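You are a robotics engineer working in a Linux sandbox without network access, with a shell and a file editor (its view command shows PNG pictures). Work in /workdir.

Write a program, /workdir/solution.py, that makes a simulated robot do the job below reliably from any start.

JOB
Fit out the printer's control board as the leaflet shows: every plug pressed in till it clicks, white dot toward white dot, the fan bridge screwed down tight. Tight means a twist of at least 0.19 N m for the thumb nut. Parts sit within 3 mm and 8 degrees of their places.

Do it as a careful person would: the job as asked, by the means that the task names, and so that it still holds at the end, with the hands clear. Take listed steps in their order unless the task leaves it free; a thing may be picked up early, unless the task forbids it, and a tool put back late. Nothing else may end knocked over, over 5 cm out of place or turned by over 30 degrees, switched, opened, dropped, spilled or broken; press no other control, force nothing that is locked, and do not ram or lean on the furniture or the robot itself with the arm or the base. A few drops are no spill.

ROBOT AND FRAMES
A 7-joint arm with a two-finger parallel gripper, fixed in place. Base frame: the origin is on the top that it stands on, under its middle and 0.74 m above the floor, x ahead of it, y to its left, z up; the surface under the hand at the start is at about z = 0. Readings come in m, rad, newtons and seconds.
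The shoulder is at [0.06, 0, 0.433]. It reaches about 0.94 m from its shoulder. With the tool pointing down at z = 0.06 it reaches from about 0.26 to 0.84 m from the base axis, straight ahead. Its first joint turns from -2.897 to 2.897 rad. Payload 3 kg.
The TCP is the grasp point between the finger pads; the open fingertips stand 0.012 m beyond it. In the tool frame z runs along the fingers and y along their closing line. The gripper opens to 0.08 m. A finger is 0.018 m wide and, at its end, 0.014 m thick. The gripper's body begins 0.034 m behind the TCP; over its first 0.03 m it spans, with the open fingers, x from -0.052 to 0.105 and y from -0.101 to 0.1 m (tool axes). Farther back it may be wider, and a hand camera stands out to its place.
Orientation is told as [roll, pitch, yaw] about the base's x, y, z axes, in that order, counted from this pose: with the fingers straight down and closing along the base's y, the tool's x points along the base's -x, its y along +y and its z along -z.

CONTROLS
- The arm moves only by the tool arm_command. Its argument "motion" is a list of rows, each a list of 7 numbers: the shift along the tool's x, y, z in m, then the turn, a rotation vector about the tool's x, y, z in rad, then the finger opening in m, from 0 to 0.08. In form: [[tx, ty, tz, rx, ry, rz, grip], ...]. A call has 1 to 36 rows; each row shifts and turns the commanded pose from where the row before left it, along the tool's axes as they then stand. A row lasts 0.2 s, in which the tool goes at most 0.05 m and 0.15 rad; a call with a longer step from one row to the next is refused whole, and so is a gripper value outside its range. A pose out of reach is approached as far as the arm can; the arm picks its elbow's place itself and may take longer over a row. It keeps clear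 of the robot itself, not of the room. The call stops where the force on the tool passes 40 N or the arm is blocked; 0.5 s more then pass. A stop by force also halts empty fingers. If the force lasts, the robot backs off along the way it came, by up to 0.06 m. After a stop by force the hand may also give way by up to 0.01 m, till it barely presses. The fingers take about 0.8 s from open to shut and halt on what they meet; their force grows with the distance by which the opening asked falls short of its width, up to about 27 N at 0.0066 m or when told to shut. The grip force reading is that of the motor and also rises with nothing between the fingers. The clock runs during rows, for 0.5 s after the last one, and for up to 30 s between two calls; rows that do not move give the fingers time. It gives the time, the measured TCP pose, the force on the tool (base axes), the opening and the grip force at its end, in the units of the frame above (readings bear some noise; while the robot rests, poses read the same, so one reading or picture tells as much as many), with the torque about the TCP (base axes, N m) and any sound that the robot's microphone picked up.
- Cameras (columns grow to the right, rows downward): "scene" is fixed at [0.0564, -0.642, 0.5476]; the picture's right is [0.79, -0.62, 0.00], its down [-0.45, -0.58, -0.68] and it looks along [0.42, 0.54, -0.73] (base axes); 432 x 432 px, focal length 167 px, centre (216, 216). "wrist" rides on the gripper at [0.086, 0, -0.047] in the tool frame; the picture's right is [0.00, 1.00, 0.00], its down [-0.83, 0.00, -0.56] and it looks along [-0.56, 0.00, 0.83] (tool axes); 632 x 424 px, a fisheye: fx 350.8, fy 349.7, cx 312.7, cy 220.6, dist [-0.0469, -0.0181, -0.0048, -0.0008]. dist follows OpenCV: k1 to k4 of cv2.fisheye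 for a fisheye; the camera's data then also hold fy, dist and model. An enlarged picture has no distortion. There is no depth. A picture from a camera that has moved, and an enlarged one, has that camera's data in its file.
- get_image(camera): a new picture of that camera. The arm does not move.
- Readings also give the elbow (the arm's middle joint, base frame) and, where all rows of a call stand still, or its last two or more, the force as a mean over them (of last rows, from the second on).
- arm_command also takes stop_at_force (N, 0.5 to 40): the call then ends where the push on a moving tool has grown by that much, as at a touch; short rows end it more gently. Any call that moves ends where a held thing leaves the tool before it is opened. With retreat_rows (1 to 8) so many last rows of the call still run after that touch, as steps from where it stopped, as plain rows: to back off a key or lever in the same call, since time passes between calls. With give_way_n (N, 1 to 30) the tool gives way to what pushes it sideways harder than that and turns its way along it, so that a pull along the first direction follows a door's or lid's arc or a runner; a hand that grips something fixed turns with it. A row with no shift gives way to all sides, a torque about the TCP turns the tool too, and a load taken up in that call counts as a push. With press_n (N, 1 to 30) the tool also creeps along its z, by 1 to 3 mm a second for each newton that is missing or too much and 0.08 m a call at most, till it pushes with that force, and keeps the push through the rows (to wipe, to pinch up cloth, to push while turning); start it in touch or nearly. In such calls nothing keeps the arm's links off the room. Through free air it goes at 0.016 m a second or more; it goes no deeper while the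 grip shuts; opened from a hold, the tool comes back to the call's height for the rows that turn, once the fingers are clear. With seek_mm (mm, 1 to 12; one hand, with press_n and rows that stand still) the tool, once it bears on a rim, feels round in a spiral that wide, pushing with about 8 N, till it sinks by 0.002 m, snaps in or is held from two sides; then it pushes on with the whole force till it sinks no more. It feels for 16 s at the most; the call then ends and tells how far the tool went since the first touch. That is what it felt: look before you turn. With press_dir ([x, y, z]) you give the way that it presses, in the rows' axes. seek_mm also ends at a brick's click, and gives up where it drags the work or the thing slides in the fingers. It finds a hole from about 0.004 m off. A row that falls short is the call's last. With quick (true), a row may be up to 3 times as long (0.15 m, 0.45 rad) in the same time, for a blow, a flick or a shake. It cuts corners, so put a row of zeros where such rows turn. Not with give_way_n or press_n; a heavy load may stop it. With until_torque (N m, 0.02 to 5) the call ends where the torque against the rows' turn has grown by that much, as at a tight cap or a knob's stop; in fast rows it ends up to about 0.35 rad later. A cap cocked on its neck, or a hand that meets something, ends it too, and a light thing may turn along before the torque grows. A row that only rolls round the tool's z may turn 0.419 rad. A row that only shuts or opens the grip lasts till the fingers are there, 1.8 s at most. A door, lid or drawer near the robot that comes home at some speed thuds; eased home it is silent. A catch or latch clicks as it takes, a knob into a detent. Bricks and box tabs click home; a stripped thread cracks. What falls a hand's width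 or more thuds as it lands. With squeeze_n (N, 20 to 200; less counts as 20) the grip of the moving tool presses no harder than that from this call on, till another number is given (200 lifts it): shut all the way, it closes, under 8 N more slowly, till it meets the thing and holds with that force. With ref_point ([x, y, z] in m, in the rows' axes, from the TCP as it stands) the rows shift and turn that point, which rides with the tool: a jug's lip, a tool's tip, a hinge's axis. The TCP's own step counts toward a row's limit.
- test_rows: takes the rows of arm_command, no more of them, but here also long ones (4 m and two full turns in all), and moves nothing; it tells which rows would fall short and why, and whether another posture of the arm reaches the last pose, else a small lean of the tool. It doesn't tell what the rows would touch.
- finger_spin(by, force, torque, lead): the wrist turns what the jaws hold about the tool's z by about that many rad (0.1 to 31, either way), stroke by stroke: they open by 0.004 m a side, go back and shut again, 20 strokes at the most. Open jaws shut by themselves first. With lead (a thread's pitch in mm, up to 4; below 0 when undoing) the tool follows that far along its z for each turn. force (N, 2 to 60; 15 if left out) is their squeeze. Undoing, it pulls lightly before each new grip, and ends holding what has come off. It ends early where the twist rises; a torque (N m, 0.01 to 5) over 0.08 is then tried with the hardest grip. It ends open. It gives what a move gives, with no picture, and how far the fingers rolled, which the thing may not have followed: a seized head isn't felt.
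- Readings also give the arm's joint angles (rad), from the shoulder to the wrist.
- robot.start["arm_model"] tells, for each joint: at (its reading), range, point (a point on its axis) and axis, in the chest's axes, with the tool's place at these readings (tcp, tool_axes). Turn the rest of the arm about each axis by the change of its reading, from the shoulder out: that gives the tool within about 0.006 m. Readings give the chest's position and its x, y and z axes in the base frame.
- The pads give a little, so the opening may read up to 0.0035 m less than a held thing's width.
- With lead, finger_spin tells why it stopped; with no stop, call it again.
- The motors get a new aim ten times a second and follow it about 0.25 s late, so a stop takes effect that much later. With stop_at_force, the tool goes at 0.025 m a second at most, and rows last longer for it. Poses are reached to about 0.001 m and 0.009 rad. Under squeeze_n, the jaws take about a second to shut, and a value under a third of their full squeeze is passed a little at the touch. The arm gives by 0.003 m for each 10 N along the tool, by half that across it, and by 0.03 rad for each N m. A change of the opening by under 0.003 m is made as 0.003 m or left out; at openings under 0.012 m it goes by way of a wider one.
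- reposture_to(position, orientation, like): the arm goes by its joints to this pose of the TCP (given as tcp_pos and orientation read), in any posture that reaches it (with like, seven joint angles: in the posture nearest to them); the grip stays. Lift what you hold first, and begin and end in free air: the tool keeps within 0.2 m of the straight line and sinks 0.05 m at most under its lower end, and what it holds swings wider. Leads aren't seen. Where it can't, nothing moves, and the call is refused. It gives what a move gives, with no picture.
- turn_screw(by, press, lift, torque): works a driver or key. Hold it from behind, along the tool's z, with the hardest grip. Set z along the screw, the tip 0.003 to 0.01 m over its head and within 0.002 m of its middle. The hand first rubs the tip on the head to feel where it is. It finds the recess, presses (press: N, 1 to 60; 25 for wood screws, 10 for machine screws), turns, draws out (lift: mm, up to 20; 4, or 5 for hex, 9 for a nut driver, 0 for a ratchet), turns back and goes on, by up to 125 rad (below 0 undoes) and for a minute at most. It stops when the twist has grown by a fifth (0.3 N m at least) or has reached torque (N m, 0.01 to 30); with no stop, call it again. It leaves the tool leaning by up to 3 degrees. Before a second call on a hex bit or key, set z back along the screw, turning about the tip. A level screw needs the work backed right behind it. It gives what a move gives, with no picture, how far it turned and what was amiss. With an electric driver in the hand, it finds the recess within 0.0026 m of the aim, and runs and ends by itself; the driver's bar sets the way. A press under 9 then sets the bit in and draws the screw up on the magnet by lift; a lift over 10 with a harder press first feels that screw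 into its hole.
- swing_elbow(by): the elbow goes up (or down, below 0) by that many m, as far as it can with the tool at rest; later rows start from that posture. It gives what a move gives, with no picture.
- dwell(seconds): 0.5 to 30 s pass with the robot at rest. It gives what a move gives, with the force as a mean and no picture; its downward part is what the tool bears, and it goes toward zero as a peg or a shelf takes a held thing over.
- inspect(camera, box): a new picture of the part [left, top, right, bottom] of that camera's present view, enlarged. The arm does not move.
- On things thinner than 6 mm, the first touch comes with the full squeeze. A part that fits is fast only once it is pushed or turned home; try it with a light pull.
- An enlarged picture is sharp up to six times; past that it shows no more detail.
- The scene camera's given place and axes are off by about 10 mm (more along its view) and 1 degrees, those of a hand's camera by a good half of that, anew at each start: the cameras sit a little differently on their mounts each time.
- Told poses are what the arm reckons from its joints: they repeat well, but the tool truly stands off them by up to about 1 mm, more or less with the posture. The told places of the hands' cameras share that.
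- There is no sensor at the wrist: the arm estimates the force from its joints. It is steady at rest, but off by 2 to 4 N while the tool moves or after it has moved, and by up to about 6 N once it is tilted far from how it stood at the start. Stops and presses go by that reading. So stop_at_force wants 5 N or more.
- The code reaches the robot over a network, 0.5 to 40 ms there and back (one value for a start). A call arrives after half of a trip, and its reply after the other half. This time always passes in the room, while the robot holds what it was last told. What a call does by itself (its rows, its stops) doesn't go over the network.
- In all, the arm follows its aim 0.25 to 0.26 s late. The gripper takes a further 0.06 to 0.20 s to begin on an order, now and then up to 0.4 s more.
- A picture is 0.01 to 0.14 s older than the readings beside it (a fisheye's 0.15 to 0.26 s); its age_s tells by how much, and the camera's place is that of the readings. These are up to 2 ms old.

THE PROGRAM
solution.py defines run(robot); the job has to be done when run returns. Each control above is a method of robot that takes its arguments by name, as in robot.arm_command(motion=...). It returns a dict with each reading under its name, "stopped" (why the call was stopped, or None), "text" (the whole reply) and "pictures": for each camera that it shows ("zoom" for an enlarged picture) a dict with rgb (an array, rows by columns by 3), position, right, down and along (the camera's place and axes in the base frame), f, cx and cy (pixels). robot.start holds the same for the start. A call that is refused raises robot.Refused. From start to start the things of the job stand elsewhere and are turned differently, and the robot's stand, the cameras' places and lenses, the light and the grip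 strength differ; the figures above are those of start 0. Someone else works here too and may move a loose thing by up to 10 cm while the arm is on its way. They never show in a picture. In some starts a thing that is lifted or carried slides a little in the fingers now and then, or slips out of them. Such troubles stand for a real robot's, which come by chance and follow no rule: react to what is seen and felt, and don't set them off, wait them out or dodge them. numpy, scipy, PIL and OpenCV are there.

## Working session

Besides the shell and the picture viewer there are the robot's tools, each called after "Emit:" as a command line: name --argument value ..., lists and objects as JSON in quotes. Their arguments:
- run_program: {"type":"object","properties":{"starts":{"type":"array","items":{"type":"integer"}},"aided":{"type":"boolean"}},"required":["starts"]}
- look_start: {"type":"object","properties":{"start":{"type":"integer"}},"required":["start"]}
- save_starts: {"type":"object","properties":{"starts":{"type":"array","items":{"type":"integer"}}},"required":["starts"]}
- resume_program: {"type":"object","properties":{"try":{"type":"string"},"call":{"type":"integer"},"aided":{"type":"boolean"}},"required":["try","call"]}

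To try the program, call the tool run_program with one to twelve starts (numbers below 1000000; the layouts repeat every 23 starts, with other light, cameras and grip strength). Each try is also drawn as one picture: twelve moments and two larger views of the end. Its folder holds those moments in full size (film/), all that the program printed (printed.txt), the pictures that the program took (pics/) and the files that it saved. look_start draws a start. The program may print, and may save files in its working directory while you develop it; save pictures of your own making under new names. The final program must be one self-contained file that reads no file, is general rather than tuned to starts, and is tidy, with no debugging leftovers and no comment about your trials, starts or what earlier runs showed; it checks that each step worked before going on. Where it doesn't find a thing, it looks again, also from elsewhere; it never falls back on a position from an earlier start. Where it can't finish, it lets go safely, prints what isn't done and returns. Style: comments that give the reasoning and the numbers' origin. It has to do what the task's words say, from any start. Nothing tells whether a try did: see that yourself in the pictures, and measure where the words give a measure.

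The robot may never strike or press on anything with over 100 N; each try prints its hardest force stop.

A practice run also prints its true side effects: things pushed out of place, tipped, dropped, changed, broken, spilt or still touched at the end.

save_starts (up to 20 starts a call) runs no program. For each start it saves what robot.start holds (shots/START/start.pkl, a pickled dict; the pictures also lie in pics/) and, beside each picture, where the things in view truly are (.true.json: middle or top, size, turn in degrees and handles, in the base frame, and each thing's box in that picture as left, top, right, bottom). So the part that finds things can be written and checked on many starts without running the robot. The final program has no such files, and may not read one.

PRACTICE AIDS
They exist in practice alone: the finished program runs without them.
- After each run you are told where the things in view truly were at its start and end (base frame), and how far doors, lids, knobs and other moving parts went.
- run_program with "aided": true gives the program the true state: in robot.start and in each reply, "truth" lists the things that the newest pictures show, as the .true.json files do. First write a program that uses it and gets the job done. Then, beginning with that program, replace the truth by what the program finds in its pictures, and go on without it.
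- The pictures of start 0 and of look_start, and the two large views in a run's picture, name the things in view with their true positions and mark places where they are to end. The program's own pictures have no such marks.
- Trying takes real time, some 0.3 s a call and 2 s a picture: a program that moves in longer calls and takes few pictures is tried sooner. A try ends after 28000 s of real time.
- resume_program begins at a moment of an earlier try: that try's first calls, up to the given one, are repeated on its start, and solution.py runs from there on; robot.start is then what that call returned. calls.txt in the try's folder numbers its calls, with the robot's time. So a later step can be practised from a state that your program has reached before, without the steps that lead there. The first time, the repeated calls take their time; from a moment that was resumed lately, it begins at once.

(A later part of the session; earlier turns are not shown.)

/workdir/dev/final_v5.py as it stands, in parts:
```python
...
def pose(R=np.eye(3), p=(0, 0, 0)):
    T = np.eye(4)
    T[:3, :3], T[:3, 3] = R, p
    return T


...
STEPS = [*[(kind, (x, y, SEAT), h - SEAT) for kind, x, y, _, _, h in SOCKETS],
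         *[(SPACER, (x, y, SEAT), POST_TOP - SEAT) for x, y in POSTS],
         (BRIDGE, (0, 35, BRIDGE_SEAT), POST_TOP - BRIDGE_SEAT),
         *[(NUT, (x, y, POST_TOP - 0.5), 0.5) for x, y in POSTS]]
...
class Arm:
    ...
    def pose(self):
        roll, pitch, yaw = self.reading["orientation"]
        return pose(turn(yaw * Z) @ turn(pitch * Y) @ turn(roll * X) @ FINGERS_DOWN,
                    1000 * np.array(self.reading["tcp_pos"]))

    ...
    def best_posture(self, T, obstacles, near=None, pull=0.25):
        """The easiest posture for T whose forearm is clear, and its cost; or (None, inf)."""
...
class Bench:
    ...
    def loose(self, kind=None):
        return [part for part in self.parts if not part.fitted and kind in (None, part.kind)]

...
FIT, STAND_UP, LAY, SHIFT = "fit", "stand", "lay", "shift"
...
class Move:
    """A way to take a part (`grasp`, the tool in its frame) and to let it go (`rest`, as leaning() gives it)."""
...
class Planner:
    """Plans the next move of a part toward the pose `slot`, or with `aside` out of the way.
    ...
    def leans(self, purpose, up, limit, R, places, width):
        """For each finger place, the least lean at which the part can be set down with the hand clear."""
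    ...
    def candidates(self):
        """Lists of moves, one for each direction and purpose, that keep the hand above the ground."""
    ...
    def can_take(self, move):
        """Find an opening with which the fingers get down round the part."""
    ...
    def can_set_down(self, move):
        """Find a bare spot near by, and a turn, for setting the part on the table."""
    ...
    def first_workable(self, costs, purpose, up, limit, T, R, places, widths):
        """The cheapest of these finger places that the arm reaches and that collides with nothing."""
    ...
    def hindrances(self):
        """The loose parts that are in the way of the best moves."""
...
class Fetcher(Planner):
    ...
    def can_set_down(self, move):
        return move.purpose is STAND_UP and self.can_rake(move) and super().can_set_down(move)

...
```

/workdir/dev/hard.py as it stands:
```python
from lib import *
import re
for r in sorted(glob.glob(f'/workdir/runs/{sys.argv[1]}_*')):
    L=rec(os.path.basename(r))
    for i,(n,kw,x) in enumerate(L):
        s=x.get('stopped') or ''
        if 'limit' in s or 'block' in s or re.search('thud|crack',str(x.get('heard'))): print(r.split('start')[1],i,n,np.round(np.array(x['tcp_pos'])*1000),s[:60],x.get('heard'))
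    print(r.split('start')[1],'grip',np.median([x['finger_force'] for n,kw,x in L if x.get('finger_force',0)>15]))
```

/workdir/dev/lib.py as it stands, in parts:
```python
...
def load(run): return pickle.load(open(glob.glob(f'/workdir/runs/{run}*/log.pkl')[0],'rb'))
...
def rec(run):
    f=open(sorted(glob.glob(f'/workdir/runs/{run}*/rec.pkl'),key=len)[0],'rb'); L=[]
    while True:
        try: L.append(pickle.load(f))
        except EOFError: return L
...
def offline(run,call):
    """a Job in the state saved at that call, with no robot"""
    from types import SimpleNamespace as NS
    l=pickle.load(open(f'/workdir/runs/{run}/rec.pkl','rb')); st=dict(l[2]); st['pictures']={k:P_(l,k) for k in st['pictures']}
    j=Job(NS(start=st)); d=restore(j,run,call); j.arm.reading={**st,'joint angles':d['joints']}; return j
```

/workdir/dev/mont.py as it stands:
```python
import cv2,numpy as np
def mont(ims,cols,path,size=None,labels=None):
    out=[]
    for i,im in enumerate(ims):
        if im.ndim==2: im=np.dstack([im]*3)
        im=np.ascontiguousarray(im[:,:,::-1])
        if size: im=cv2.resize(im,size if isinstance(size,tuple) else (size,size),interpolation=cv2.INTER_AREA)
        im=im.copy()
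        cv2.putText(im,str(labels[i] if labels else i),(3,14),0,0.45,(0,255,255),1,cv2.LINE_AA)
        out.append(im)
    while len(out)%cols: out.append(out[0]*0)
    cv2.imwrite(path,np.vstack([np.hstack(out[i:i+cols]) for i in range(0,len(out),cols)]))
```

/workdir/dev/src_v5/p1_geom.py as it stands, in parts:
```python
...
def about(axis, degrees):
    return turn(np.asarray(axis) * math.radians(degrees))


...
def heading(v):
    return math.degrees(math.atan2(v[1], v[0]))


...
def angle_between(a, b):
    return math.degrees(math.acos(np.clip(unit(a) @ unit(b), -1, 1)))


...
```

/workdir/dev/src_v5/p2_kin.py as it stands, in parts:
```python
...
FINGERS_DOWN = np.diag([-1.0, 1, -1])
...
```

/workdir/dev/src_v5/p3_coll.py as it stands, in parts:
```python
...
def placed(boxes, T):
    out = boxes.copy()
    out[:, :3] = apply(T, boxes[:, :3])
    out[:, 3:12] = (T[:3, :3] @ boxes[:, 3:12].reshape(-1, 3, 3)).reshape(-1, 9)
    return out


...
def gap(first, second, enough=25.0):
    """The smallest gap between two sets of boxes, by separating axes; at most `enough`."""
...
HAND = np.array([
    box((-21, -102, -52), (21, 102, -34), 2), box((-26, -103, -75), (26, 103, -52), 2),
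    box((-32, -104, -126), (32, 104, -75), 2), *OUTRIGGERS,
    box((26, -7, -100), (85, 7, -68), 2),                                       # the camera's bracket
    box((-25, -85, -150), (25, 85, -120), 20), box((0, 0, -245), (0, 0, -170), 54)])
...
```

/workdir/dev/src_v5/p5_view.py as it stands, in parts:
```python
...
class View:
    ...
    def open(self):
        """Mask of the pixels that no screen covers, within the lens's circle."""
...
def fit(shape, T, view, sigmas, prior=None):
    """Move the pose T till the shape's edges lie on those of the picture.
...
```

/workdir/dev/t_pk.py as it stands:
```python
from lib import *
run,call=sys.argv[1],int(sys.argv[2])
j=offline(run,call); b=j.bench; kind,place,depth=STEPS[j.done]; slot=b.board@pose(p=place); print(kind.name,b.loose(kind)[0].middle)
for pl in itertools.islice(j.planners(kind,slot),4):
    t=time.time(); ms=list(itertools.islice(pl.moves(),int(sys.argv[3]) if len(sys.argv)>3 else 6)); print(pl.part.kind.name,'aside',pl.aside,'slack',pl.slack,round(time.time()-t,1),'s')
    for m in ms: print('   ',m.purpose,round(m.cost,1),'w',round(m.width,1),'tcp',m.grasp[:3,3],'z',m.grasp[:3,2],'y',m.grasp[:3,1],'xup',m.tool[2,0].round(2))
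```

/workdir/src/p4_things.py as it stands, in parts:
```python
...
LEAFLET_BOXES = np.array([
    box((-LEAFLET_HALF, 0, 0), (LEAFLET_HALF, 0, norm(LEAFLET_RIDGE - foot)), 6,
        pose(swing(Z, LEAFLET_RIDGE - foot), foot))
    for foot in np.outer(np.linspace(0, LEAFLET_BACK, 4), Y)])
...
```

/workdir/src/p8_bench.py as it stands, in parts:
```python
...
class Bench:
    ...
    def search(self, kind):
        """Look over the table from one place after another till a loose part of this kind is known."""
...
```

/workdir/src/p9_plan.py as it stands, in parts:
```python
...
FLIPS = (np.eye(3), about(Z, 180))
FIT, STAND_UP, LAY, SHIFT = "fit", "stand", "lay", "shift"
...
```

Emit:
run_program --starts '[162,139,116,157]' --aided true

```text
start 162: the program ran to its end; ended at 1766 s after 1083 calls; force stops 0; side effects: none; picture: runs/059_start162/film.png
truly, at the start (base frame, m): fan bridge middle [0.419, 0.085, 0.007], turned -90.0 degrees; white spacer middle [0.277, 0.374, 0.017], turned 114.0 degrees; white spacer middle [0.575, 0.07, 0.017], turned -114.0 degrees; blue motor driver middle [0.347, 0.141, 0.008], turned 29.0 degrees; blue motor driver middle [0.599, 0.171, 0.008], turned 90.0 degrees; blue motor driver middle [0.371, 0.244, 0.012], turned -118.0 degrees; blue motor driver middle [0.264, 0.083, 0.008], turned 19.0 degrees; gold motor driver middle [0.299, 0.434, 0.008], turned 26.0 degrees; green terminal plug middle [0.665, 0.106, 0.008], turned -43.0 degrees; green terminal plug middle [0.856, 0.16, 0.008], turned -34.0 degrees; green terminal plug middle [0.552, 0.133, 0.008], turned -113.0 degrees; red fuse middle [0.494, 0.104, 0.003], turned 40.0 degrees; yellow fuse middle [0.745, 0.271, 0.009], turned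 29.0 degrees; orange relay middle [0.34, 0.505, 0.009], turned -98.0 degrees; wireless module middle [0.831, 0.3, 0.026], turned 2.0 degrees; teal firmware stick middle [0.808, 0.23, 0.027], turned 2.0 degrees
truly, at the end (base frame, m): fan bridge middle [0.499, 0.335, 0.053], turned 0.0 degrees; blue motor driver middle [0.5, 0.335, 0.023], turned 0.0 degrees; blue motor driver middle [0.436, 0.335, 0.023], turned 0.0 degrees; green terminal plug middle [0.434, 0.26, 0.022], turned 1.0 degrees; green terminal plug middle [0.46, 0.26, 0.022], turned 0.0 degrees; green terminal plug middle [0.408, 0.26, 0.022], turned 0.0 degrees; red fuse middle [0.488, 0.26, 0.021], turned 0.0 degrees; yellow fuse middle [0.51, 0.26, 0.021], turned 0.0 degrees; orange relay middle [0.538, 0.26, 0.023], turned 0.0 degrees; wireless module middle [0.57, 0.26, 0.031], turned 0.0 degrees; teal firmware stick middle [0.594, 0.26, 0.032], turned 0.0 degrees; thumb nut middle [0.404, 0.335, 0.057], turned 148.0 degrees; thumb nut middle [0.596, 0.335, 0.056], turned -109.0 degrees; leaflet middle [0.623, 0.52, 0.133], turned -16.0 degrees; driver holder middle [0.24, 0.27, 0.006], turned 0.0 degrees; plug holder middle [0.755, 0.294, 0.006], turned -21.0 degrees

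start 139: the program ran to its end; ended at 1490 s after 893 calls; force stops 0; side effects: none; picture: runs/059_start139/film.png
truly, at the start (base frame, m): fan bridge middle [0.419, 0.085, 0.007], turned -90.0 degrees; white spacer middle [0.277, 0.373, 0.017], turned 114.0 degrees; white spacer middle [0.575, 0.07, 0.017], turned -114.0 degrees; blue motor driver middle [0.347, 0.141, 0.008], turned 29.0 degrees; blue motor driver middle [0.599, 0.171, 0.008], turned 90.0 degrees; blue motor driver middle [0.371, 0.244, 0.012], turned -118.0 degrees; blue motor driver middle [0.264, 0.083, 0.008], turned 19.0 degrees; gold motor driver middle [0.299, 0.434, 0.008], turned 26.0 degrees; green terminal plug middle [0.665, 0.106, 0.008], turned -43.0 degrees; green terminal plug middle [0.856, 0.16, 0.008], turned -34.0 degrees; green terminal plug middle [0.552, 0.133, 0.008], turned -113.0 degrees; red fuse middle [0.494, 0.104, 0.003], turned 40.0 degrees; yellow fuse middle [0.745, 0.27, 0.009], turned 29.0 degrees; orange relay middle [0.34, 0.505, 0.009], turned -98.0 degrees; wireless module middle [0.831, 0.3, 0.026], turned 2.0 degrees; teal firmware stick middle [0.808, 0.229, 0.027], turned 2.0 degrees
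truly, at the end (base frame, m): fan bridge middle [0.5, 0.334, 0.052], turned 0.0 degrees; blue motor driver middle [0.5, 0.335, 0.023], turned 1.0 degrees; blue motor driver middle [0.436, 0.335, 0.023], turned 0.0 degrees; green terminal plug middle [0.434, 0.26, 0.022], turned 0.0 degrees; green terminal plug middle [0.46, 0.26, 0.022], turned 0.0 degrees; green terminal plug middle [0.408, 0.26, 0.022], turned 0.0 degrees; red fuse middle [0.488, 0.26, 0.021], turned -1.0 degrees; yellow fuse middle [0.51, 0.26, 0.021], turned 0.0 degrees; orange relay middle [0.538, 0.26, 0.023], turned 0.0 degrees; wireless module middle [0.57, 0.26, 0.031], turned 0.0 degrees; teal firmware stick middle [0.595, 0.26, 0.032], turned 180.0 degrees; thumb nut middle [0.404, 0.335, 0.056], turned 150.0 degrees; thumb nut middle [0.596, 0.335, 0.056], turned 146.0 degrees; leaflet middle [0.627, 0.562, 0.133], turned -8.0 degrees; plug holder middle [0.755, 0.311, 0.006], turned -33.0 degrees; driver holder middle [0.24, 0.27, 0.006], turned 0.0 degrees

start 116: the program ran to its end; ended at 1051 s after 713 calls; force stops 0; side effects: none; picture: runs/059_start116/film.png
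truly, at the start (base frame, m): fan bridge middle [0.419, 0.085, 0.007], turned -90.0 degrees; white spacer middle [0.277, 0.374, 0.017], turned 114.0 degrees; white spacer middle [0.575, 0.07, 0.017], turned -114.0 degrees; blue motor driver middle [0.347, 0.141, 0.008], turned 29.0 degrees; blue motor driver middle [0.599, 0.171, 0.008], turned 90.0 degrees; blue motor driver middle [0.371, 0.244, 0.012], turned -118.0 degrees; blue motor driver middle [0.264, 0.083, 0.008], turned 19.0 degrees; gold motor driver middle [0.299, 0.434, 0.008], turned 26.0 degrees; green terminal plug middle [0.665, 0.106, 0.008], turned -43.0 degrees; green terminal plug middle [0.856, 0.16, 0.008], turned -34.0 degrees; green terminal plug middle [0.552, 0.133, 0.008], turned -113.0 degrees; red fuse middle [0.494, 0.104, 0.003], turned 40.0 degrees; yellow fuse middle [0.745, 0.271, 0.009], turned 29.0 degrees; orange relay middle [0.34, 0.505, 0.009], turned -98.0 degrees; wireless module middle [0.831, 0.3, 0.026], turned 2.0 degrees; teal firmware stick middle [0.808, 0.23, 0.027], turned 2.0 degrees
truly, at the end (base frame, m): fan bridge middle [0.419, 0.085, 0.007], turned -90.0 degrees; white spacer middle [0.277, 0.374, 0.017], turned 114.0 degrees; white spacer middle [0.575, 0.07, 0.017], turned -114.0 degrees; blue motor driver middle [0.5, 0.335, 0.023], turned 0.0 degrees; blue motor driver middle [0.468, 0.335, 0.023], turned 0.0 degrees; blue motor driver middle [0.436, 0.335, 0.023], turned 0.0 degrees; blue motor driver middle [0.532, 0.335, 0.023], turned 0.0 degrees; gold motor driver middle [0.564, 0.335, 0.023], turned 0.0 degrees; green terminal plug middle [0.434, 0.26, 0.022], turned 1.0 degrees; green terminal plug middle [0.46, 0.26, 0.022], turned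 0.0 degrees; green terminal plug middle [0.408, 0.26, 0.022], turned 0.0 degrees; red fuse middle [0.488, 0.26, 0.021], turned -1.0 degrees; yellow fuse middle [0.51, 0.26, 0.021], turned -1.0 degrees; orange relay middle [0.538, 0.26, 0.023], turned 0.0 degrees; wireless module middle [0.568, 0.26, 0.031], turned 1.0 degrees; teal firmware stick middle [0.577, 0.168, 0.004], turned -20.0 degrees

start 157: the program ran to its end; ended at 1289 s after 798 calls; force stops 1, the hardest at 104 N; side effects: none; picture: runs/059_start157/film.png
truly, at the start (base frame, m): fan bridge middle [0.512, 0.019, 0.007], turned 0.0 degrees; white spacer middle [0.688, -0.028, 0.017], turned -4.0 degrees; white spacer middle [0.476, -0.09, 0.017], turned -59.0 degrees; blue motor driver middle [0.444, 0.25, 0.012], turned 168.0 degrees; blue motor driver middle [0.528, -0.061, 0.008], turned -26.0 degrees; blue motor driver middle [0.302, -0.026, 0.008], turned -144.0 degrees; blue motor driver middle [0.18, 0.085, 0.018], turned 0.0 degrees; gold motor driver middle [0.407, 0.288, 0.008], turned 178.0 degrees; green terminal plug middle [0.364, 0.081, 0.01], turned -163.0 degrees; green terminal plug middle [0.612, -0.1, 0.008], turned 178.0 degrees; green terminal plug middle [0.554, 0.071, 0.012], turned 176.0 degrees; yellow fuse middle [0.83, 0.23, 0.003], turned -51.0 degrees; orange relay middle [0.336, -0.071, 0.009], turned 0.0 degrees; wireless module middle [0.815, 0.15, 0.026], turned -3.0 degrees; teal firmware stick middle [0.786, 0.081, 0.027], turned -3.0 degrees; thumb nut middle [0.398, -0.083, 0.007], turned -78.0 degrees
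truly, at the end (base frame, m): fan bridge middle [0.5, 0.185, 0.052], turned 0.0 degrees; blue motor driver middle [0.436, 0.185, 0.023], turned 0.0 degrees; blue motor driver middle [0.5, 0.185, 0.023], turned 0.0 degrees; green terminal plug middle [0.408, 0.11, 0.023], turned 0.0 degrees; green terminal plug middle [0.46, 0.11, 0.022], turned 1.0 degrees; green terminal plug middle [0.434, 0.11, 0.022], turned 0.0 degrees; red fuse middle [0.488, 0.11, 0.021], turned 0.0 degrees; yellow fuse middle [0.51, 0.11, 0.021], turned 0.0 degrees; orange relay middle [0.538, 0.11, 0.023], turned 0.0 degrees; wireless module middle [0.568, 0.11, 0.031], turned 0.0 degrees; teal firmware stick middle [0.595, 0.11, 0.032], turned 0.0 degrees; thumb nut middle [0.404, 0.185, 0.056], turned -90.0 degrees; thumb nut middle [0.596, 0.185, 0.056], turned 161.0 degrees; leaflet middle [0.446, 0.431, 0.133], turned 4.0 degrees; plug holder middle [0.743, 0.118, 0.006], turned -3.0 degrees; driver holder middle [0.244, 0.121, 0.006], turned 1.0 degrees
```

```bash
cd /workdir; cp dev/final_v5.py solution.py; python dev/hard.py 059; for s in 162 139 116; do echo == $s; grep -E "plan (wireless|firmware)|MISHAP|Not fin" runs/059_start$s/log.txt | cut -c1-190 | tail -22; done
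```

```text
116 grip 27.0
139 grip 37.0
157 123 arm_command [468. 184.  34.] stopped in row 8: the force on the tool passed its limit at  snap
157 grip 34.0
162 grip 31.0
== 162
[113 c193] MISHAP  text=the fingers missed the blue driver at=[361.  149.8  15.6] t=275.8
[315 c552] MISHAP  text=the fingers missed the yellow fuse at=[746.4 267.5  19.9] t=816.8
[322 c565] MISHAP  text=the fingers missed the yellow fuse at=[747.  272.7  19.2] t=836.5
[329 c578] MISHAP  text=the fingers missed the yellow fuse at=[751.2 271.4  19.8] t=856.5
[336 c591] MISHAP  text=the fingers missed the yellow fuse at=[751.6 276.3  20. ] t=877.1
[343 c606] MISHAP  text=the held thing left the tool; the commanded pose is now the measured one at=[626.6 157.6  81.9] t=899.6
[355 c628] MISHAP  text=stopped in row 11: the held thing left the tool; the commanded pose is now the measured one at=[521.5 261.1  53.2] t=930.0
[371 c664] MISHAP  text=stopped in row 4: the held thing left the tool; the commanded pose is now the measured one at=[704.1  77.1  76.5] t=991.7
[412 c744] MISHAP  text=there is no clear way to the next pose at=[284.1 471.7  87.1] t=1114.8
[436 c783] plan wireless module purpose=shift cost=17.01 lean=0 width=16.48 opening=32.48 tcp=[-1.25 -2.01 23.17] up=[-0.59 -0.   -0.81] d=[292.27 123.85]
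[438 c787] plan wireless module purpose=shift cost=16.46 lean=0 width=14.99 opening=30.99 tcp=[-1.06 -2.1  23.19] up=[-0.59 -0.   -0.81] d=[4.68 5.95]
[441 c800] plan wireless module purpose=fit cost=2.39 lean=0 width=24.0 opening=40.0 tcp=[ 0.    0.   34.85] up=[-0.  0. -1.] d=[ 5.88 71.94]
[443 c804] plan wireless module purpose=fit cost=2.17 lean=0 width=24.0 opening=40.0 tcp=[ 0.    0.   34.85] up=[-0.  0. -1.] d=[ 6.61 25.55]
[445 c806] plan wireless module purpose=fit cost=2.12 lean=0 width=24.0 opening=40.0 tcp=[ 0.    0.   34.85] up=[-0.  0. -1.] d=[1.51 0.39]
[465 c843] plan firmware stick purpose=fit cost=2.06 lean=0 width=18.0 opening=34.0 tcp=[-0.83  0.   36.8 ] up=[-0.06 -0.01 -1.  ] d=[240.3    3.44]
[467 c846] MISHAP  text=the firmware stick isn't where it was at=[808.  228.7  81.2] t=1271.3
[472 c853] plan firmware stick purpose=lay cost=10.98 lean=3 width=18.0 opening=34.0 tcp=[ 8.9  0.  21. ] up=[-0.58  0.03 -0.81] d=[140.08  69.68]
[474 c857] plan firmware stick purpose=fit cost=0.7 lean=0 width=18.0 opening=34.0 tcp=[ 0.   0.  34.7] up=[-0.31 -0.06 -0.95] d=[ 3.76 18.27]
== 139
[124 c188] MISHAP  text=the hand didn't get down to the blue driver at=[278.5  87.7  27.5] t=246.6
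[347 c580] plan wireless module purpose=shift cost=17.15 lean=0 width=16.34 opening=32.34 tcp=[-1.25 -2.01 23.18] up=[-0.59 -0.   -0.81] d=[294.91 123.25]
[349 c583] plan wireless module purpose=shift cost=16.69 lean=0 width=16.24 opening=32.24 tcp=[-1.24 -2.   23.19] up=[-0.59 -0.   -0.81] d=[2.05 0.07]
[352 c596] plan wireless module purpose=fit cost=2.34 lean=0 width=24.0 opening=40.0 tcp=[ 0.    0.   34.85] up=[-0.  0. -1.] d=[ 6.1  67.71]
[354 c600] plan wireless module purpose=fit cost=2.14 lean=0 width=24.0 opening=40.0 tcp=[ 0.    0.   34.85] up=[-0.  0. -1.] d=[ 4.13 30.72]
[356 c602] plan wireless module purpose=fit cost=2.07 lean=0 width=24.0 opening=40.0 tcp=[ 0.    0.   34.85] up=[-0.  0. -1.] d=[1.02 0.67]
[374 c630] plan firmware stick purpose=fit cost=2.25 lean=0 width=18.0 opening=34.0 tcp=[-0.83  0.   36.8 ] up=[-0.05 -0.   -1.  ] d=[242.26   3.51]
[376 c633] plan firmware stick purpose=lay cost=13.97 lean=15 width=42.0 opening=58.0 tcp=[-7.98  8.76 21.  ] up=[ 0.84  0.06 -0.53] d=[ 31.11 125.26]
[378 c636] plan firmware stick purpose=lay cost=13.75 lean=15 width=42.0 opening=58.0 tcp=[-7.98  8.76 21.  ] up=[ 0.85  0.04 -0.53] d=[0.83 1.45]
[383 c649] plan firmware stick purpose=fit cost=5.32 lean=0 width=18.0 opening=34.0 tcp=[-12.17   0.    35.29] up=[ 0.71 -0.   -0.71] d=[ 15.09 108.99]
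[385 c654] plan firmware stick purpose=fit cost=4.55 lean=0 width=18.0 opening=34.0 tcp=[-11.6    0.    33.88] up=[ 0.71 -0.01 -0.71] d=[2.63 1.82]
[445 c738] MISHAP  text=the fan bridge isn't where it was at=[419.   84.7  80.6] t=1106.3
== 116
[341 c570] plan wireless module purpose=shift cost=17.16 lean=0 width=16.27 opening=32.27 tcp=[-1.24 -2.02 23.17] up=[-0.59 -0.   -0.81] d=[295.65  69.08]
[343 c574] plan wireless module purpose=shift cost=16.76 lean=0 width=16.32 opening=32.32 tcp=[-1.25 -1.99 23.19] up=[-0.59 -0.   -0.81] d=[1.81 0.13]
[346 c587] plan wireless module purpose=fit cost=2.34 lean=0 width=24.0 opening=40.0 tcp=[ 0.    0.   34.85] up=[-0.  0. -1.] d=[ 5.66 67.34]
[348 c591] plan wireless module purpose=fit cost=2.15 lean=0 width=24.0 opening=40.0 tcp=[ 0.    0.   34.85] up=[-0.12  0.05 -0.99] d=[ 4.58 30.62]
[350 c593] plan wireless module purpose=fit cost=2.1 lean=0 width=24.0 opening=40.0 tcp=[ 0.    0.   34.85] up=[-0.08  0.   -1.  ] d=[3.11 4.37]
[368 c621] plan firmware stick purpose=fit cost=2.14 lean=0 width=18.0 opening=34.0 tcp=[ 0.83  0.   36.8 ] up=[-0.05 -0.   -1.  ] d=[242.85   3.71]
[370 c624] MISHAP  text=the firmware stick isn't where it was at=[808.3 228.   80.5] t=925.4
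[375 c631] plan firmware stick purpose=lay cost=11.08 lean=0 width=18.0 opening=28.0 tcp=[ 9.9  0.  21. ] up=[-0.01  0.01 -1.  ] d=[132.47  36.31]
[377 c633] plan firmware stick purpose=lay cost=10.91 lean=3 width=18.0 opening=28.0 tcp=[ 8.9  0.  21. ] up=[-0.1   0.   -0.99] d=[1.29 5.73]
[382 c645] plan firmware stick purpose=fit cost=5.26 lean=0 width=18.0 opening=34.0 tcp=[11.9  0.  35.7] up=[ 0.78 -0.   -0.63] d=[ 16.05 179.26]
[384 c649] plan firmware stick purpose=fit cost=4.5 lean=5 width=18.0 opening=34.0 tcp=[10.73  0.   28.64] up=[ 0.78  0.02 -0.63] d=[6.75 1.05]
[403 c685] MISHAP  text=the firmware stick didn't find its socket at=[599.6 261.2  40. ] t=1013.0
[409 c701] plan firmware stick purpose=fit cost=2.98 lean=0 width=18.0 opening=34.0 tcp=[ 5.32  0.   32.94] up=[-0.4   0.01 -0.92] d=[140.7  128.03]
[411 c704] plan firmware stick purpose=lay cost=14.98 lean=0 width=12.1 opening=22.1 tcp=[12.92  0.    0.89] up=[ 0.64 -0.02 -0.77] d=[16.94 63.75]
```

```bash
cd /workdir; tail -22 runs/059_start116/log.txt | cut -c1-200; echo; grep -E " c1(1[0-9]|2[0-9]|3[0-2])\]" runs/059_start157/log.txt | cut -c1-230
```

```text
  File "/workdir/src/pa_job.py", line 528, in run
    job.work()
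    ~~~~~~~~^^
  File "/workdir/src/pa_job.py", line 510, in work
    self.do_step(*step)
    ~~~~~~~~~~~~^^^^^^^
  File "/workdir/src/pa_job.py", line 497, in do_step
    if self.advance(kind, place, depth):
       ~~~~~~~~~~~~^^^^^^^^^^^^^^^^^^^^
  File "/workdir/src/pa_job.py", line 468, in advance
    move = self.approach(planner)
  File "/workdir/src/pa_job.py", line 75, in approach
    if not self.bench.refit(part):
           ~~~~~~~~~~~~~~~~^^^^^^
  File "/workdir/src/p8_bench.py", line 440, in refit
    self.parts.remove(part)
    ~~~~~~~~~~~~~~~~~^^^^^^
ValueError: list.remove(x): x not in list
CRASH
[413 c711] final 
AUDIT blue  [1, 36, 13] 0 | blue  [-31, 36, 13] 0 | blue  [-63, 35, 13] 0 | blue  [33, 36, 13] 0 | fan b [-80, -215, -3] -90 | gold  [65, 36, 13] 0 | green [-65, -40, 12] 1 | green [-39, -39, 12] 0 | 
END done 12 real 780 cpu 92 calls 713

[73 c111] grip  off=[ 0.12 -0.06  0.01] width=13.1 want=13.7 force=[-0.3  0.1 -0.5] ff=34.2
[74 c115] held blue driver [467.6 187.2  78.6] up [ 0.02 -0.    1.  ] ratings=[1.65] change=[-0.27  1.04  0.45  0.01 -0.9   0.25]
[75 c115] depth  along=0.27 across=1.11
[76 c118] held blue driver [468.  185.7  38.1] up [-0. -0.  1.] ratings=[1.63] change=[-0.46  0.04 -0.48  0.13  0.2   0.05]
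[77 c118] depth  along=0.22 across=1.19
[78 c118] place blue driver [467.9 185.7  38.2] up [-0. -0.  1.] score=0.59 board=[ 0.45  0.28  0.49 -0.01 -0.05  0.04]
[79 c118] lineup  room=25.0 off=[ 0.23  0.49 -0.28  0.03 -0.32  0.3 ] lag=[ 0.25  0.34 -0.17 -0.1  -0.07  0.21]
[80 c120] held blue driver [468.7 186.4  31.3] up [-0.01 -0.    1.  ] ratings=[1.33] change=[-0.12 -0.35  0.66  0.12  0.14  0.12]
[81 c120] depth  along=0.58 across=0.85
[82 c120] place blue driver [468.4 186.5  31.6] up [-0.01 -0.    1.  ] score=0.63 board=[ 0.65  0.2   0.64 -0.01 -0.09  0.05]
[83 c120] lineup  room=25.0 off=[-0.14 -0.42  0.48  0.15 -0.5  -0.04] lag=[-0.34 -0.45 -0.08 -0.02 -0.35 -0.05]
[84 c122] enter  left=3.92 off=[0.01 0.25 3.92] force=[-1.1 -0.5 -0.5] heard=
[85 c123] press  off=[-0.19  0.45 -2.28] force=[-0.7 -0.2 -0.9] heard=snap stopped=stopped in row 8: the force on the tool passed its limit at 104 N (the readings are from after the stop); the commanded pose is now the measured on
[86 c128] plugged blue driver [466.6 186.5  23.3] up [ 0.05 -0.    1.  ] ratings=[1.61] off=[-0.61  0.55  0.85] lean=2.61 true=[]
[87 c128] DONE blue driver t=157.5
[88 c128] plan blue driver purpose=stand cost=9.7 lean=6 width=13.7 opening=29.7 tcp=[11.12 -1.   26.25] up=[-0.51  0.02 -0.86] d=[282.31  46.81]
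```

```bash
cd /workdir; grep -E "^\[(40[3-9]|41[0-2]) " runs/059_start116/log.txt | cut -c1-170; cat > dev/t_press.py <<'EOF'
import re,glob,sys,numpy as np,collections
rows=[]
for f in sorted(glob.glob('/workdir/runs/0[2-9]*/log.txt')):
    if int(f.split('/')[3][:3])<int(sys.argv[1]): continue
    plan=ff=left=None
    for l in open(f):
        m=re.search(r'\] plan (.*) purpose=fit.*width=(\S+).*tcp=\[(.*?)\]',l)
        if m: plan=(m[1],float(m[2]),[float(x) for x in m[3].split()])
        m=re.search(r'\] grip .*ff=(\S+)',l)
        if m: ff=float(m[1])
        m=re.search(r'\] enter +left=(\S+)',l)
        if m: left=float(m[1])
        m=re.search(r' c(\d+)\] (press|right|push|top) +off=\[(.*?)\] force=\[(.*?)\] heard=(\S*)',l)
        if m and plan:
            s=re.search(r'limit at (\d+) N',l); rows.append((f.split('/')[3],m[1],m[2],*plan,ff,left,float(m[3].split()[2]),float(m[4].split()[2]),m[5],int(s[1]) if s else 0))
for r in rows:
    if r[-1]: print(r)
by=collections.defaultdict(list)
for r in rows:
    if r[2]=='press': by[r[3],r[4]].append(r)
for k,v in sorted(by.items()): print(k,len(v),'stops',sum(r[-1]>0 for r in v),'tcp z',np.percentile([r[5][2] for r in v],[5,50,95]).round(1),'left',np.percentile([r[7] for r in v],[5,50,95]).round(1),'off',np.percentile([r[8] for r in v],[5,50,95]).round(1),'F',np.percentile([r[9] for r in v],[5,50,95]).round(0))
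EOF
python dev/t_press.py 22; grep -n "^def driver" -A10 src/p4*.py | cut -c1-170; grep -n "^STEPS" -A8 src/p4*.py | cut -c1-170; grep -n "^TIP\|^TOUCH\|^GIVE" src/p*.py
```

```text
[403 c685] MISHAP  text=the firmware stick didn't find its socket at=[599.6 261.2  40. ] t=1013.0
[404 c691] set  lean=0 left=12.53 off=[-0.14  0.28  2.53] force=[-0.9  0.9  1.2]
[405 c698] board  score=0.53 step=[ 0.27 -1.08 -1.45]
[406 c698] scan  blobs=['teal [563. 172.] 209', 'white [593. 239.] 145', 'white [558. 249.] 252', 'white [588. 260.] 151', 'white [459. 241.] 176', 'white [434. 241.] 133
[407 c699] examine firmware stick [576.8 166.6   4.3] up [ 1.   -0.02  0.02] ratings=[1.74]
[408 c701] inplace firmware stick [583.7 260.   37.8] up [0.52 0.06 0.85] ratings=[0.51] off=[1.29 1.79 8.57]
[409 c701] plan firmware stick purpose=fit cost=2.98 lean=0 width=18.0 opening=34.0 tcp=[ 5.32  0.   32.94] up=[-0.4   0.01 -0.92] d=[140.7  128.03]
[410 c704] refit firmware stick [569.2 172.2  13.5] up [-0.91  0.04  0.41] ratings=[0.42 1.12] dot=0 change=[-12.42   5.47   3.18 138.33 -53.8  -97.8 ] settle=-2.69
[411 c704] plan firmware stick purpose=lay cost=14.98 lean=0 width=12.1 opening=22.1 tcp=[12.92  0.    0.89] up=[ 0.64 -0.02 -0.77] d=[16.94 63.75]
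[412 c709] refit firmware stick [577.5 168.4   2.6] up [1.   0.   0.01] ratings=[1.72 1.72] dot=0 change=[ 0.87  2.09 -1.53  1.06 -0.83  0.64] settle=1.66
('024_start6', '490', 'press', 'green plug', 15.1, [0.0, -0.05, 20.05], 40.4, 3.47, -0.83, 1.7, 'snap', 40)
('033_start36', '539', 'press', 'relay', 22.0, [0.0, 0.0, 20.85], 44.0, 5.2, -0.2, 0.9, 'snap', 52)
('038_start106', '657', 'press', 'wireless module', 24.0, [0.0, 0.0, 34.85], 28.0, 3.75, -0.85, -0.4, 'snap', 40)
('038_start31', '347', 'press', 'green plug', 15.0, [0.0, -0.05, 20.05], 43.0, 3.92, 0.42, 1.8, '', 40)
('038_start37', '568', 'press', 'yellow fuse', 19.0, [14.14, 0.0, 16.24], 28.0, 3.95, -0.65, 1.5, 'snap', 40)
('059_start157', '123', 'press', 'blue driver', 13.7, [0.0, -1.0, 24.55], 34.2, 3.92, -2.28, -0.9, 'snap', 104)
('blue driver', 12.9) 1 stops 0 tcp z [26.6 26.6 26.6] left [0.5 0.5 0.5] off [-0.8 -0.8 -0.8] F [28. 28. 28.]
('blue driver', 13.2) 6 stops 0 tcp z [24.6 24.6 24.6] left [0.6 2.8 6.1] off [-1.2 -0.8 -0.3] F [ 1. 14. 28.]
('blue driver', 13.6) 3 stops 0 tcp z [26.6 26.6 26.6] left [0.8 5.7 6. ] off [-0.9 -0.8 -0.5] F [ 2.  4. 25.]
('blue driver', 13.7) 237 stops 1 tcp z [24.6 24.6 24.6] left [-0.3  0.9  6.5] off [-1.8 -1.   0.1] F [-1. 27. 29.]
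('firmware stick', 8.3) 5 stops 0 tcp z [38.7 38.7 38.7] left [4.5 5.  5.9] off [-1.2 -0.7 -0.3] F [28. 29. 29.]
('firmware stick', 18.0) 50 stops 0 tcp z [28.9 34.7 35.7] left [3.8 4.9 9.4] off [-2.2 -1.2  2.3] F [12. 27. 29.]
('gold driver', 13.7) 59 stops 0 tcp z [24.6 24.6 24.6] left [-0.2  0.8  7.1] off [-1.5 -1.   0.8] F [-0. 26. 29.]
('green plug', 15.0) 10 stops 1 tcp z [20. 20. 20.] left [3.7 4.4 6.2] off [-0.9  0.2  2.1] F [-4.  2. 28.]
('green plug', 15.1) 161 stops 1 tcp z [20. 20. 20.] left [3.1 4.6 6.7] off [-1.2 -0.4  0.9] F [-2.  2. 29.]
('red fuse', 19.0) 54 stops 0 tcp z [15.9 18.  18.9] left [2.5 4.  4.6] off [-1.6 -0.4  2. ] F [10. 15. 20.]
('relay', 22.0) 52 stops 1 tcp z [20.8 20.8 20.8] left [0.2 2.1 4.8] off [-1.4 -0.5  0.4] F [-1. 15. 29.]
('wireless module', 24.0) 50 stops 1 tcp z [26.3 34.8 34.8] left [1.8 3.6 6.9] off [-1.7 -0.9  1.8] F [ 1. 27. 29.]
('yellow fuse', 19.0) 54 stops 1 tcp z [15.5 18.  18.9] left [2.8 4.  4.7] off [-1.4  0.1  1.9] F [ 6. 14. 21.]
39:def driver(name, colour):
40-    return Kind(name, colour,
41-                [("black", keyed_foot(12.4, 19, 8, 3)), ("purple", block(16.5, 25, 8, 9.6, bevel=0.3)),
42-                 (colour, block(13.2, 13.7, 9.6, 11.7, 0, -1)),
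43-                 *[(colour, block(1.4, 13.6, 11.7, 22.9, x, -1)) for x in (-5.75, 5.75)]],
44-                [(12.4, 19, 0, 8, 0), (16.5, 25, 8, 9.6, 0), (13.2, 13.7, 9.6, 22.9, -1)],
45-                lean=13, mark=pose(p=(5.4, 9.6, 9.6)), fillers=[(colour, block(11.5, 13.4, 11.7, 22.8, 0, -1))])
46-
47-
48-def fuse(name, colour):
49-    blades = [stack((outline(0.3, 3.5, 0, y), 0), (outline(1.2, 5.2, 0, y), 0.7), (outline(1.2, 5.2, 0, y), 6.7))
105:STEPS = [*[(kind, (x, y, SEAT), h - SEAT) for kind, x, y, _, _, h in SOCKETS],
106-         *[(SPACER, (x, y, SEAT), POST_TOP - SEAT) for x, y in POSTS],
107-         (BRIDGE, (0, 35, BRIDGE_SEAT), POST_TOP - BRIDGE_SEAT),
108-         *[(NUT, (x, y, POST_TOP - 0.5), 0.5) for x, y in POSTS]]
109-
110-
111-def board_model():
112-    solids = [("pcb", block(220, 140, -1.6, 0))]
113-    boxes = [box((-110, -70, -6), (110, 70, 0)), box((-129, -87, -10), (129, 87, -5.7)),
src/p3_coll.py:42:TIP, FINGER_HALF = 12.3, 9.3
src/p7_arm.py:7:TOUCH = 7.0         # N; the force reading is off by up to 4 N in motion
src/p7_arm.py:8:GIVE = 0.33         # mm by which the arm gives for each newton
```

```bash
cd /workdir; grep -E "\] (enter|press) " runs/059_start157/log.txt | cut -c1-130 | head -24; python - <<'EOF'
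import sys; sys.path.insert(0,'/workdir/dev')
from lib import *
L=rec('059_start157')
for i in (121,122,123,124):
    n,kw,r=L[i]; m=np.array(kw['motion']); print(i,len(m),m[0]*1000,{k:v for k,v in kw.items() if k!='motion'},r['t'],r['tcp_pos'],r['contact_force'],r['width'],r['stopped'])
print(L[123][2]['text'][:600])
EOF
cat > solution.py <<'EOF'
def run(robot):
    r=robot.start; print(r['tcp_pos'],r['contact_force'],r['width'])
    for i in range(8):
        r=robot.arm_command(motion=[[0,0,0.0007,0,0,0,0]]*3)
        print(r['tcp_pos'],r['contact_force'],r['width'],r['stopped'],'snap' in r['text'])
        if r['contact_force'][2]>30 or 'snap' in r['text']: break
EOF
```

```text
[50 c65] enter  left=-0.32 off=[-0.11 -0.06 -0.32] force=[-1.1  0.4  2.1] heard=
[51 c66] press  off=[ 0.49 -0.16 -1.52] force=[-5.7 -3.8 25.9] heard=snap stopped=None
[84 c122] enter  left=3.92 off=[0.01 0.25 3.92] force=[-1.1 -0.5 -0.5] heard=
[85 c123] press  off=[-0.19  0.45 -2.28] force=[-0.7 -0.2 -0.9] heard=snap stopped=stopped in row 8: the force on the tool passed 
[109 c166] enter  left=5.68 off=[0.31 0.07 5.68] force=[-1.5  0.   0.3] heard=
[110 c167] press  off=[-0.69  0.17 -0.52] force=[ 0.8 -0.4 -1. ] heard=snap stopped=stopped in row 10: it sank and bears again, or
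[134 c208] enter  left=0.08 off=[0.2  0.17 0.08] force=[-1.3 -0.8  1.4] heard=
[135 c209] press  off=[ 0.2  -0.03 -1.32] force=[-10.9  -3.9  26.3] heard=snap stopped=None
[166 c267] enter  left=6.22 off=[0.93 0.16 6.22] force=[1.8 1.2 0.7] heard=
[167 c268] press  off=[ 2.03 -0.14  0.02] force=[0.7 1.8 1.5] heard=snap stopped=stopped in row 10: it sank and bears again, or is
[198 c326] enter  left=4.2 off=[ 1.27 -0.52  4.2 ] force=[ 0.2  1.8 -1. ] heard=
[199 c327] press  off=[ 1.47 -0.42 -0.  ] force=[ 0.   1.5 -2. ] heard=snap stopped=stopped in row 10: it sank and bears again, or
[223 c369] enter  left=5.12 off=[ 1.02 -0.78  5.12] force=[ 2.9 -0.7  0.4] heard=
[224 c370] press  off=[ 0.92 -0.88 -0.18] force=[-0.9 -0.2  1.2] heard=snap stopped=stopped in row 10: it sank and bears again, or
[248 c411] enter  left=4.5 off=[-1.45  0.4   4.5 ] force=[-4.2  2.4  0.3] heard=
[249 c412] press  off=[-1.95  0.4  -0.3 ] force=[-0.9  0.9 -0.7] heard=snap stopped=stopped in row 10: it sank and bears again, or
[268 c445] enter  left=4.21 off=[-0.18  0.13  4.21] force=[ 1.1  2.4 -1.2] heard=
[269 c446] press  off=[ 3.92  0.43 -0.39] force=[ 1.  -0.5 11.4] heard=snap stopped=None
[302 c506] enter  left=3.66 off=[-2.45  0.05  3.66] force=[-0.2  1.1 -2.5] heard=
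[303 c507] press  off=[-1.05 -0.35 -0.74] force=[-5.8  0.2 10.4] heard=snap stopped=None
[329 c558] enter  left=3.08 off=[-0.44  0.22  3.08] force=[-1.6  0.1 -0.4] heard=
[330 c559] press  off=[-1.04  0.12 -0.72] force=[ 0.7 -0.3  0.9] heard=snap stopped=stopped in row 10: it sank and bears again, or
[347 c584] enter  left=4.41 off=[-0.41  0.32  4.41] force=[-0.9  0.1 -0.1] heard=
[348 c585] press  off=[ 0.59  0.62 -1.09] force=[-9.3 -2.4 28.7] heard=snap stopped=None
121 7 [-0.03 -0.03  1.49 -0.4  -0.83  0.02  0.  ] {'stop_at_force': 7.0} 150.0 [0.4682, 0.184, 0.0403] [-0.4, -0.4, -1.5] 0.0131 stopped in row 6: the force on the tool changed by as much as was asked; the commanded pose now lies on the row's line, as far along as the tool got
122 4 [-0.04 -0.01  1.48 -1.11 -0.24  0.27  0.  ] {'stop_at_force': 7.0} 151.1 [0.4683, 0.1842, 0.0403] [-1.1, -0.5, -0.5] 0.0131 stopped in row 3: the force on the tool changed by as much as was asked; the commanded pose now lies on the row's line, as far along as the tool got
123 10 [0. 0. 0. 0. 0. 0. 0.] {'press_n': 28, 'press_dir': [-0.009999833334166664, -0.0, 0.9999500004166653]} 153.1 [0.4681, 0.1844, 0.0341] [-0.7, -0.2, -0.9] 0.0131 stopped in row 8: the force on the tool passed its limit at 104 N (the readings are from after the stop); the commanded pose is now the measured one
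124 1 [ 0.   0.   0.   0.   0.   0.  21.1] {} 154.5 [0.4682, 0.1844, 0.0346] [-0.8, 1.2, -0.5] 0.0212 None
t: 153.1
tcp_pos: [0.4681, 0.1844, 0.0341]
orientation: [0.0, 0.007, 0.009]
contact_force: [-0.7, -0.2, -0.9]
mean force: [-8.65, -3.87, 22.99]
wrist_torque: [0.09, -0.37, 0.1]
width: 0.0131
finger_force: 34.1
joint angles: [0.429, 0.695, 0.002, 2.412, 0.045, 0.04, 0.377]
elbow: [0.302, 0.1111, 0.623]
joints allow a turn about the tool's z of: [2.618, -4.887]
chest position: [0.0002, 0.0, 0.4331]
chest axes: [[1.0, 0.0, 0.0], [0.0, 1.0, 0.0], [0.0, 0.0, 1.0]]
heard: snap
stops so far: 1, the hardest at 104 N
stopped in row 8: the force on the tool passed its limit at 104 N (the readings are fr
```

Emit:
resume_program --try "059_start157" --call 122 --aided true

```text
start 157: the program ran to its end; ended at 156 s after 4 calls; force stops 0; side effects: cb driver1 is still touched; picture: runs/060_start157/film.png
truly, at the start (base frame, m): fan bridge middle [0.512, 0.019, 0.007], turned 0.0 degrees; white spacer middle [0.688, -0.028, 0.017], turned -4.0 degrees; white spacer middle [0.476, -0.09, 0.017], turned -59.0 degrees; blue motor driver middle [0.444, 0.25, 0.012], turned 168.0 degrees; blue motor driver middle [0.528, -0.061, 0.008], turned -26.0 degrees; blue motor driver middle [0.302, -0.026, 0.008], turned -144.0 degrees; blue motor driver middle [0.18, 0.085, 0.018], turned 0.0 degrees; gold motor driver middle [0.407, 0.288, 0.008], turned 178.0 degrees; green terminal plug middle [0.364, 0.081, 0.01], turned -163.0 degrees; green terminal plug middle [0.612, -0.1, 0.008], turned 178.0 degrees; green terminal plug middle [0.554, 0.071, 0.012], turned 176.0 degrees; yellow fuse middle [0.83, 0.23, 0.003], turned -51.0 degrees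; orange relay middle [0.336, -0.071, 0.009], turned 0.0 degrees; wireless module middle [0.815, 0.15, 0.026], turned -3.0 degrees; teal firmware stick middle [0.786, 0.081, 0.027], turned -3.0 degrees; thumb nut middle [0.398, -0.083, 0.007], turned -78.0 degrees
truly, at the end (base frame, m): fan bridge middle [0.512, 0.019, 0.007], turned 0.0 degrees; white spacer middle [0.688, -0.028, 0.017], turned -4.0 degrees; blue motor driver middle [0.436, 0.185, 0.023], turned 0.0 degrees; blue motor driver middle [0.468, 0.185, 0.023], turned 0.0 degrees; gold motor driver middle [0.407, 0.288, 0.008], turned 178.0 degrees; green terminal plug middle [0.364, 0.081, 0.01], turned -163.0 degrees; green terminal plug middle [0.612, -0.1, 0.008], turned 178.0 degrees; green terminal plug middle [0.554, 0.071, 0.012], turned 176.0 degrees; red fuse middle [0.805, -0.042, 0.003], turned -13.0 degrees; yellow fuse middle [0.83, 0.23, 0.003], turned -51.0 degrees; orange relay middle [0.336, -0.071, 0.009], turned 0.0 degrees; wireless module middle [0.815, 0.15, 0.026], turned -3.0 degrees; thumb nut middle [0.699, 0.236, 0.007], turned -149.0 degrees; driver holder middle [0.24, 0.12, 0.006], turned 0.0 degrees; leaflet middle [0.446, 0.431, 0.133], turned 4.0 degrees; plug holder middle [0.743, 0.118, 0.006], turned -3.0 degrees
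[0.4684, 0.1844, 0.0403] [-1.1, -0.5, -0.5] 0.0131
[0.4683, 0.1843, 0.0403] [-2.6, -1.0, 4.9] 0.0131 None False
[0.4682, 0.1843, 0.0403] [-4.2, -1.3, 10.0] 0.0131 None False
[0.4682, 0.1844, 0.0402] [-6.1, -2.2, 15.6] 0.0131 None False
[0.4681, 0.184, 0.0347] [-2.3, 0.5, 8.4] 0.0131 None True
```

```bash
cd /workdir && cp dev/final_v5.py solution.py; cd dev; cat > t_pk2.py <<'EOF'
from lib import *
j=offline('025_start47',574); b=j.bench; kind,place,depth=STEPS[j.done]; slot=b.board@pose(p=place); part=b.loose(kind)[0]
pl=Planner(b,part,slot,alone=True)
for costs,(purpose,up,limit,T,R,places,widths) in pl.candidates():
    z=T[:3,:3]@R[:,2]
    if purpose is STAND_UP and z[0]>0.2 and (T[:3,:3]@R[:,0])[2]<0:
        le=pl.leans(purpose,up,limit,R,places,widths.max()); ok=np.isfinite(le); n=t=0
        for i in np.nonzero(ok)[0][::7]:
            m=Move(purpose,up,T,pose(R,places[i]),widths[i],0,0)
            if pl.can_take(m):
                t+=1; n+=pl.arm.best_posture(m.tool,pl.obstacles,pull=.15)[0] is not None
        m=pl.first_workable(costs,purpose,up,limit,T,R,places,widths)
        print(z,len(places),ok.sum(),t,n,m and (round(m.cost,1),pl.can_set_down(m)))
print([p.kind.name for p in pl.hindrances()])
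EOF
python t_pk2.py
```

```text
[ 0.78  0.03 -0.63] 22 0 0 0 None
[ 0.74  0.02 -0.67] 87 15 0 0 None
[ 0.71  0.02 -0.71] 159 77 0 0 None
[ 0.67  0.02 -0.74] 211 151 0 0 None
[ 0.63  0.02 -0.78] 232 209 0 0 None
[ 0.59  0.02 -0.81] 234 234 0 0 None
[ 0.54  0.02 -0.84] 235 235 0 0 None
[ 0.5   0.02 -0.87] 235 235 0 0 None
[ 0.45  0.02 -0.89] 238 238 0 0 None
[ 0.41  0.01 -0.91] 239 239 0 0 None
[ 0.36  0.01 -0.93] 227 227 0 0 None
[ 0.31  0.01 -0.95] 231 231 0 0 None
[ 0.26  0.01 -0.97] 224 224 0 0 None
[ 0.21  0.01 -0.98] 224 224 0 0 None
[]
```

```bash
cd /workdir/dev; cat > t_pk2.py <<'EOF'
from lib import *
for run in ('059_start139','059_start116','059_start162'):
  call=[c for c in sorted(int(os.path.basename(f)[:-4]) for f in glob.glob(f'/workdir/runs/{run}/state/*')) if pickle.load(open(f'/workdir/runs/{run}/state/{c}.pkl','rb'))['done']==11][0]
  j=offline(run,call); b=j.bench; kind,place,depth=STEPS[j.done]; slot=b.board@pose(p=place); part=b.loose(kind)[0]
  print(run,call,'leaflet gap square',[round(gap(placed(HAND,part.T@pose(about(Y,-a)@FINGERS_DOWN@f,34*Z)),placed(LEAFLET_BOXES,b.leaflet)),1) for a in (20,35) for f in FLIPS])
  pl=Planner(b,part,slot,alone=True,slack=1.5); best={}
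  for costs,det in pl.candidates():
    R=det[4]; skew=round((heading(R[:,1])+90)%180-90)
    if det[0] is SHIFT and (det[3][:3,:3]@R[:,2])[:2].sum()>0.2:
        m=pl.first_workable(costs,*det)
        if m: best.setdefault(skew,[]).append((round(m.cost,1),round(angle_between(R[:,2],-Z))))
  print({k:min(v) for k,v in sorted(best.items())})
EOF
python t_pk2.py 2>&1 | sed 's/np.float64//g'; grep -n "^LEAFLET_BOXES" -B3 -A5 ../src/p4*.py | cut -c1-170
```

```text
059_start139 580 leaflet gap square [(-19.5), (-19.5), (-20.9), (-20.9)]
{-74: ((29.8), 48), -68: ((19.0), 48), -62: ((18.2), 36), -56: ((17.9), 30), -50: ((17.7), 30), -44: ((17.4), 36), -38: ((17.2), 36), -32: ((17.2), 36), -26: ((17.5), 36), -20: ((18.6), 48), -14: ((25.0), 48)}
059_start116 570 leaflet gap square [(-18.8), (-18.8), (-21.4), (-21.4)]
{-74: ((29.5), 48), -68: ((19.4), 48), -62: ((18.3), 30), -56: ((17.8), 30), -50: ((17.6), 30), -44: ((17.3), 36), -38: ((17.2), 36), -32: ((17.0), 42), -26: ((17.1), 48), -20: ((18.3), 48), -14: ((25.1), 48)}
059_start162 783 leaflet gap square [(-18.8), (-18.8), (-23.2), (-23.2)]
{-74: ((30.4), 48), -68: ((20.1), 48), -62: ((18.3), 42), -56: ((17.9), 30), -50: ((17.6), 30), -44: ((17.3), 36), -38: ((17.1), 36), -32: ((17.0), 36), -26: ((17.2), 36), -20: ((18.1), 48), -14: ((22.6), 42)}
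154-LEAFLET_HALF, LEAFLET_RIDGE, LEAFLET_BACK = 209, np.array([0, 147, 265]), 190
155-LEAFLET = Shape([("white", np.array([side * LEAFLET_HALF * X + corner for side in (-1, 1)
156-                                     for corner in (0 * Y, LEAFLET_RIDGE, LEAFLET_BACK * Y)]))], 6)
157:LEAFLET_BOXES = np.array([
158-    box((-LEAFLET_HALF, 0, 0), (LEAFLET_HALF, 0, norm(LEAFLET_RIDGE - foot)), 6,
159-        pose(swing(Z, LEAFLET_RIDGE - foot), foot))
160-    for foot in np.outer(np.linspace(0, LEAFLET_BACK, 4), Y)])
161-
162-
```

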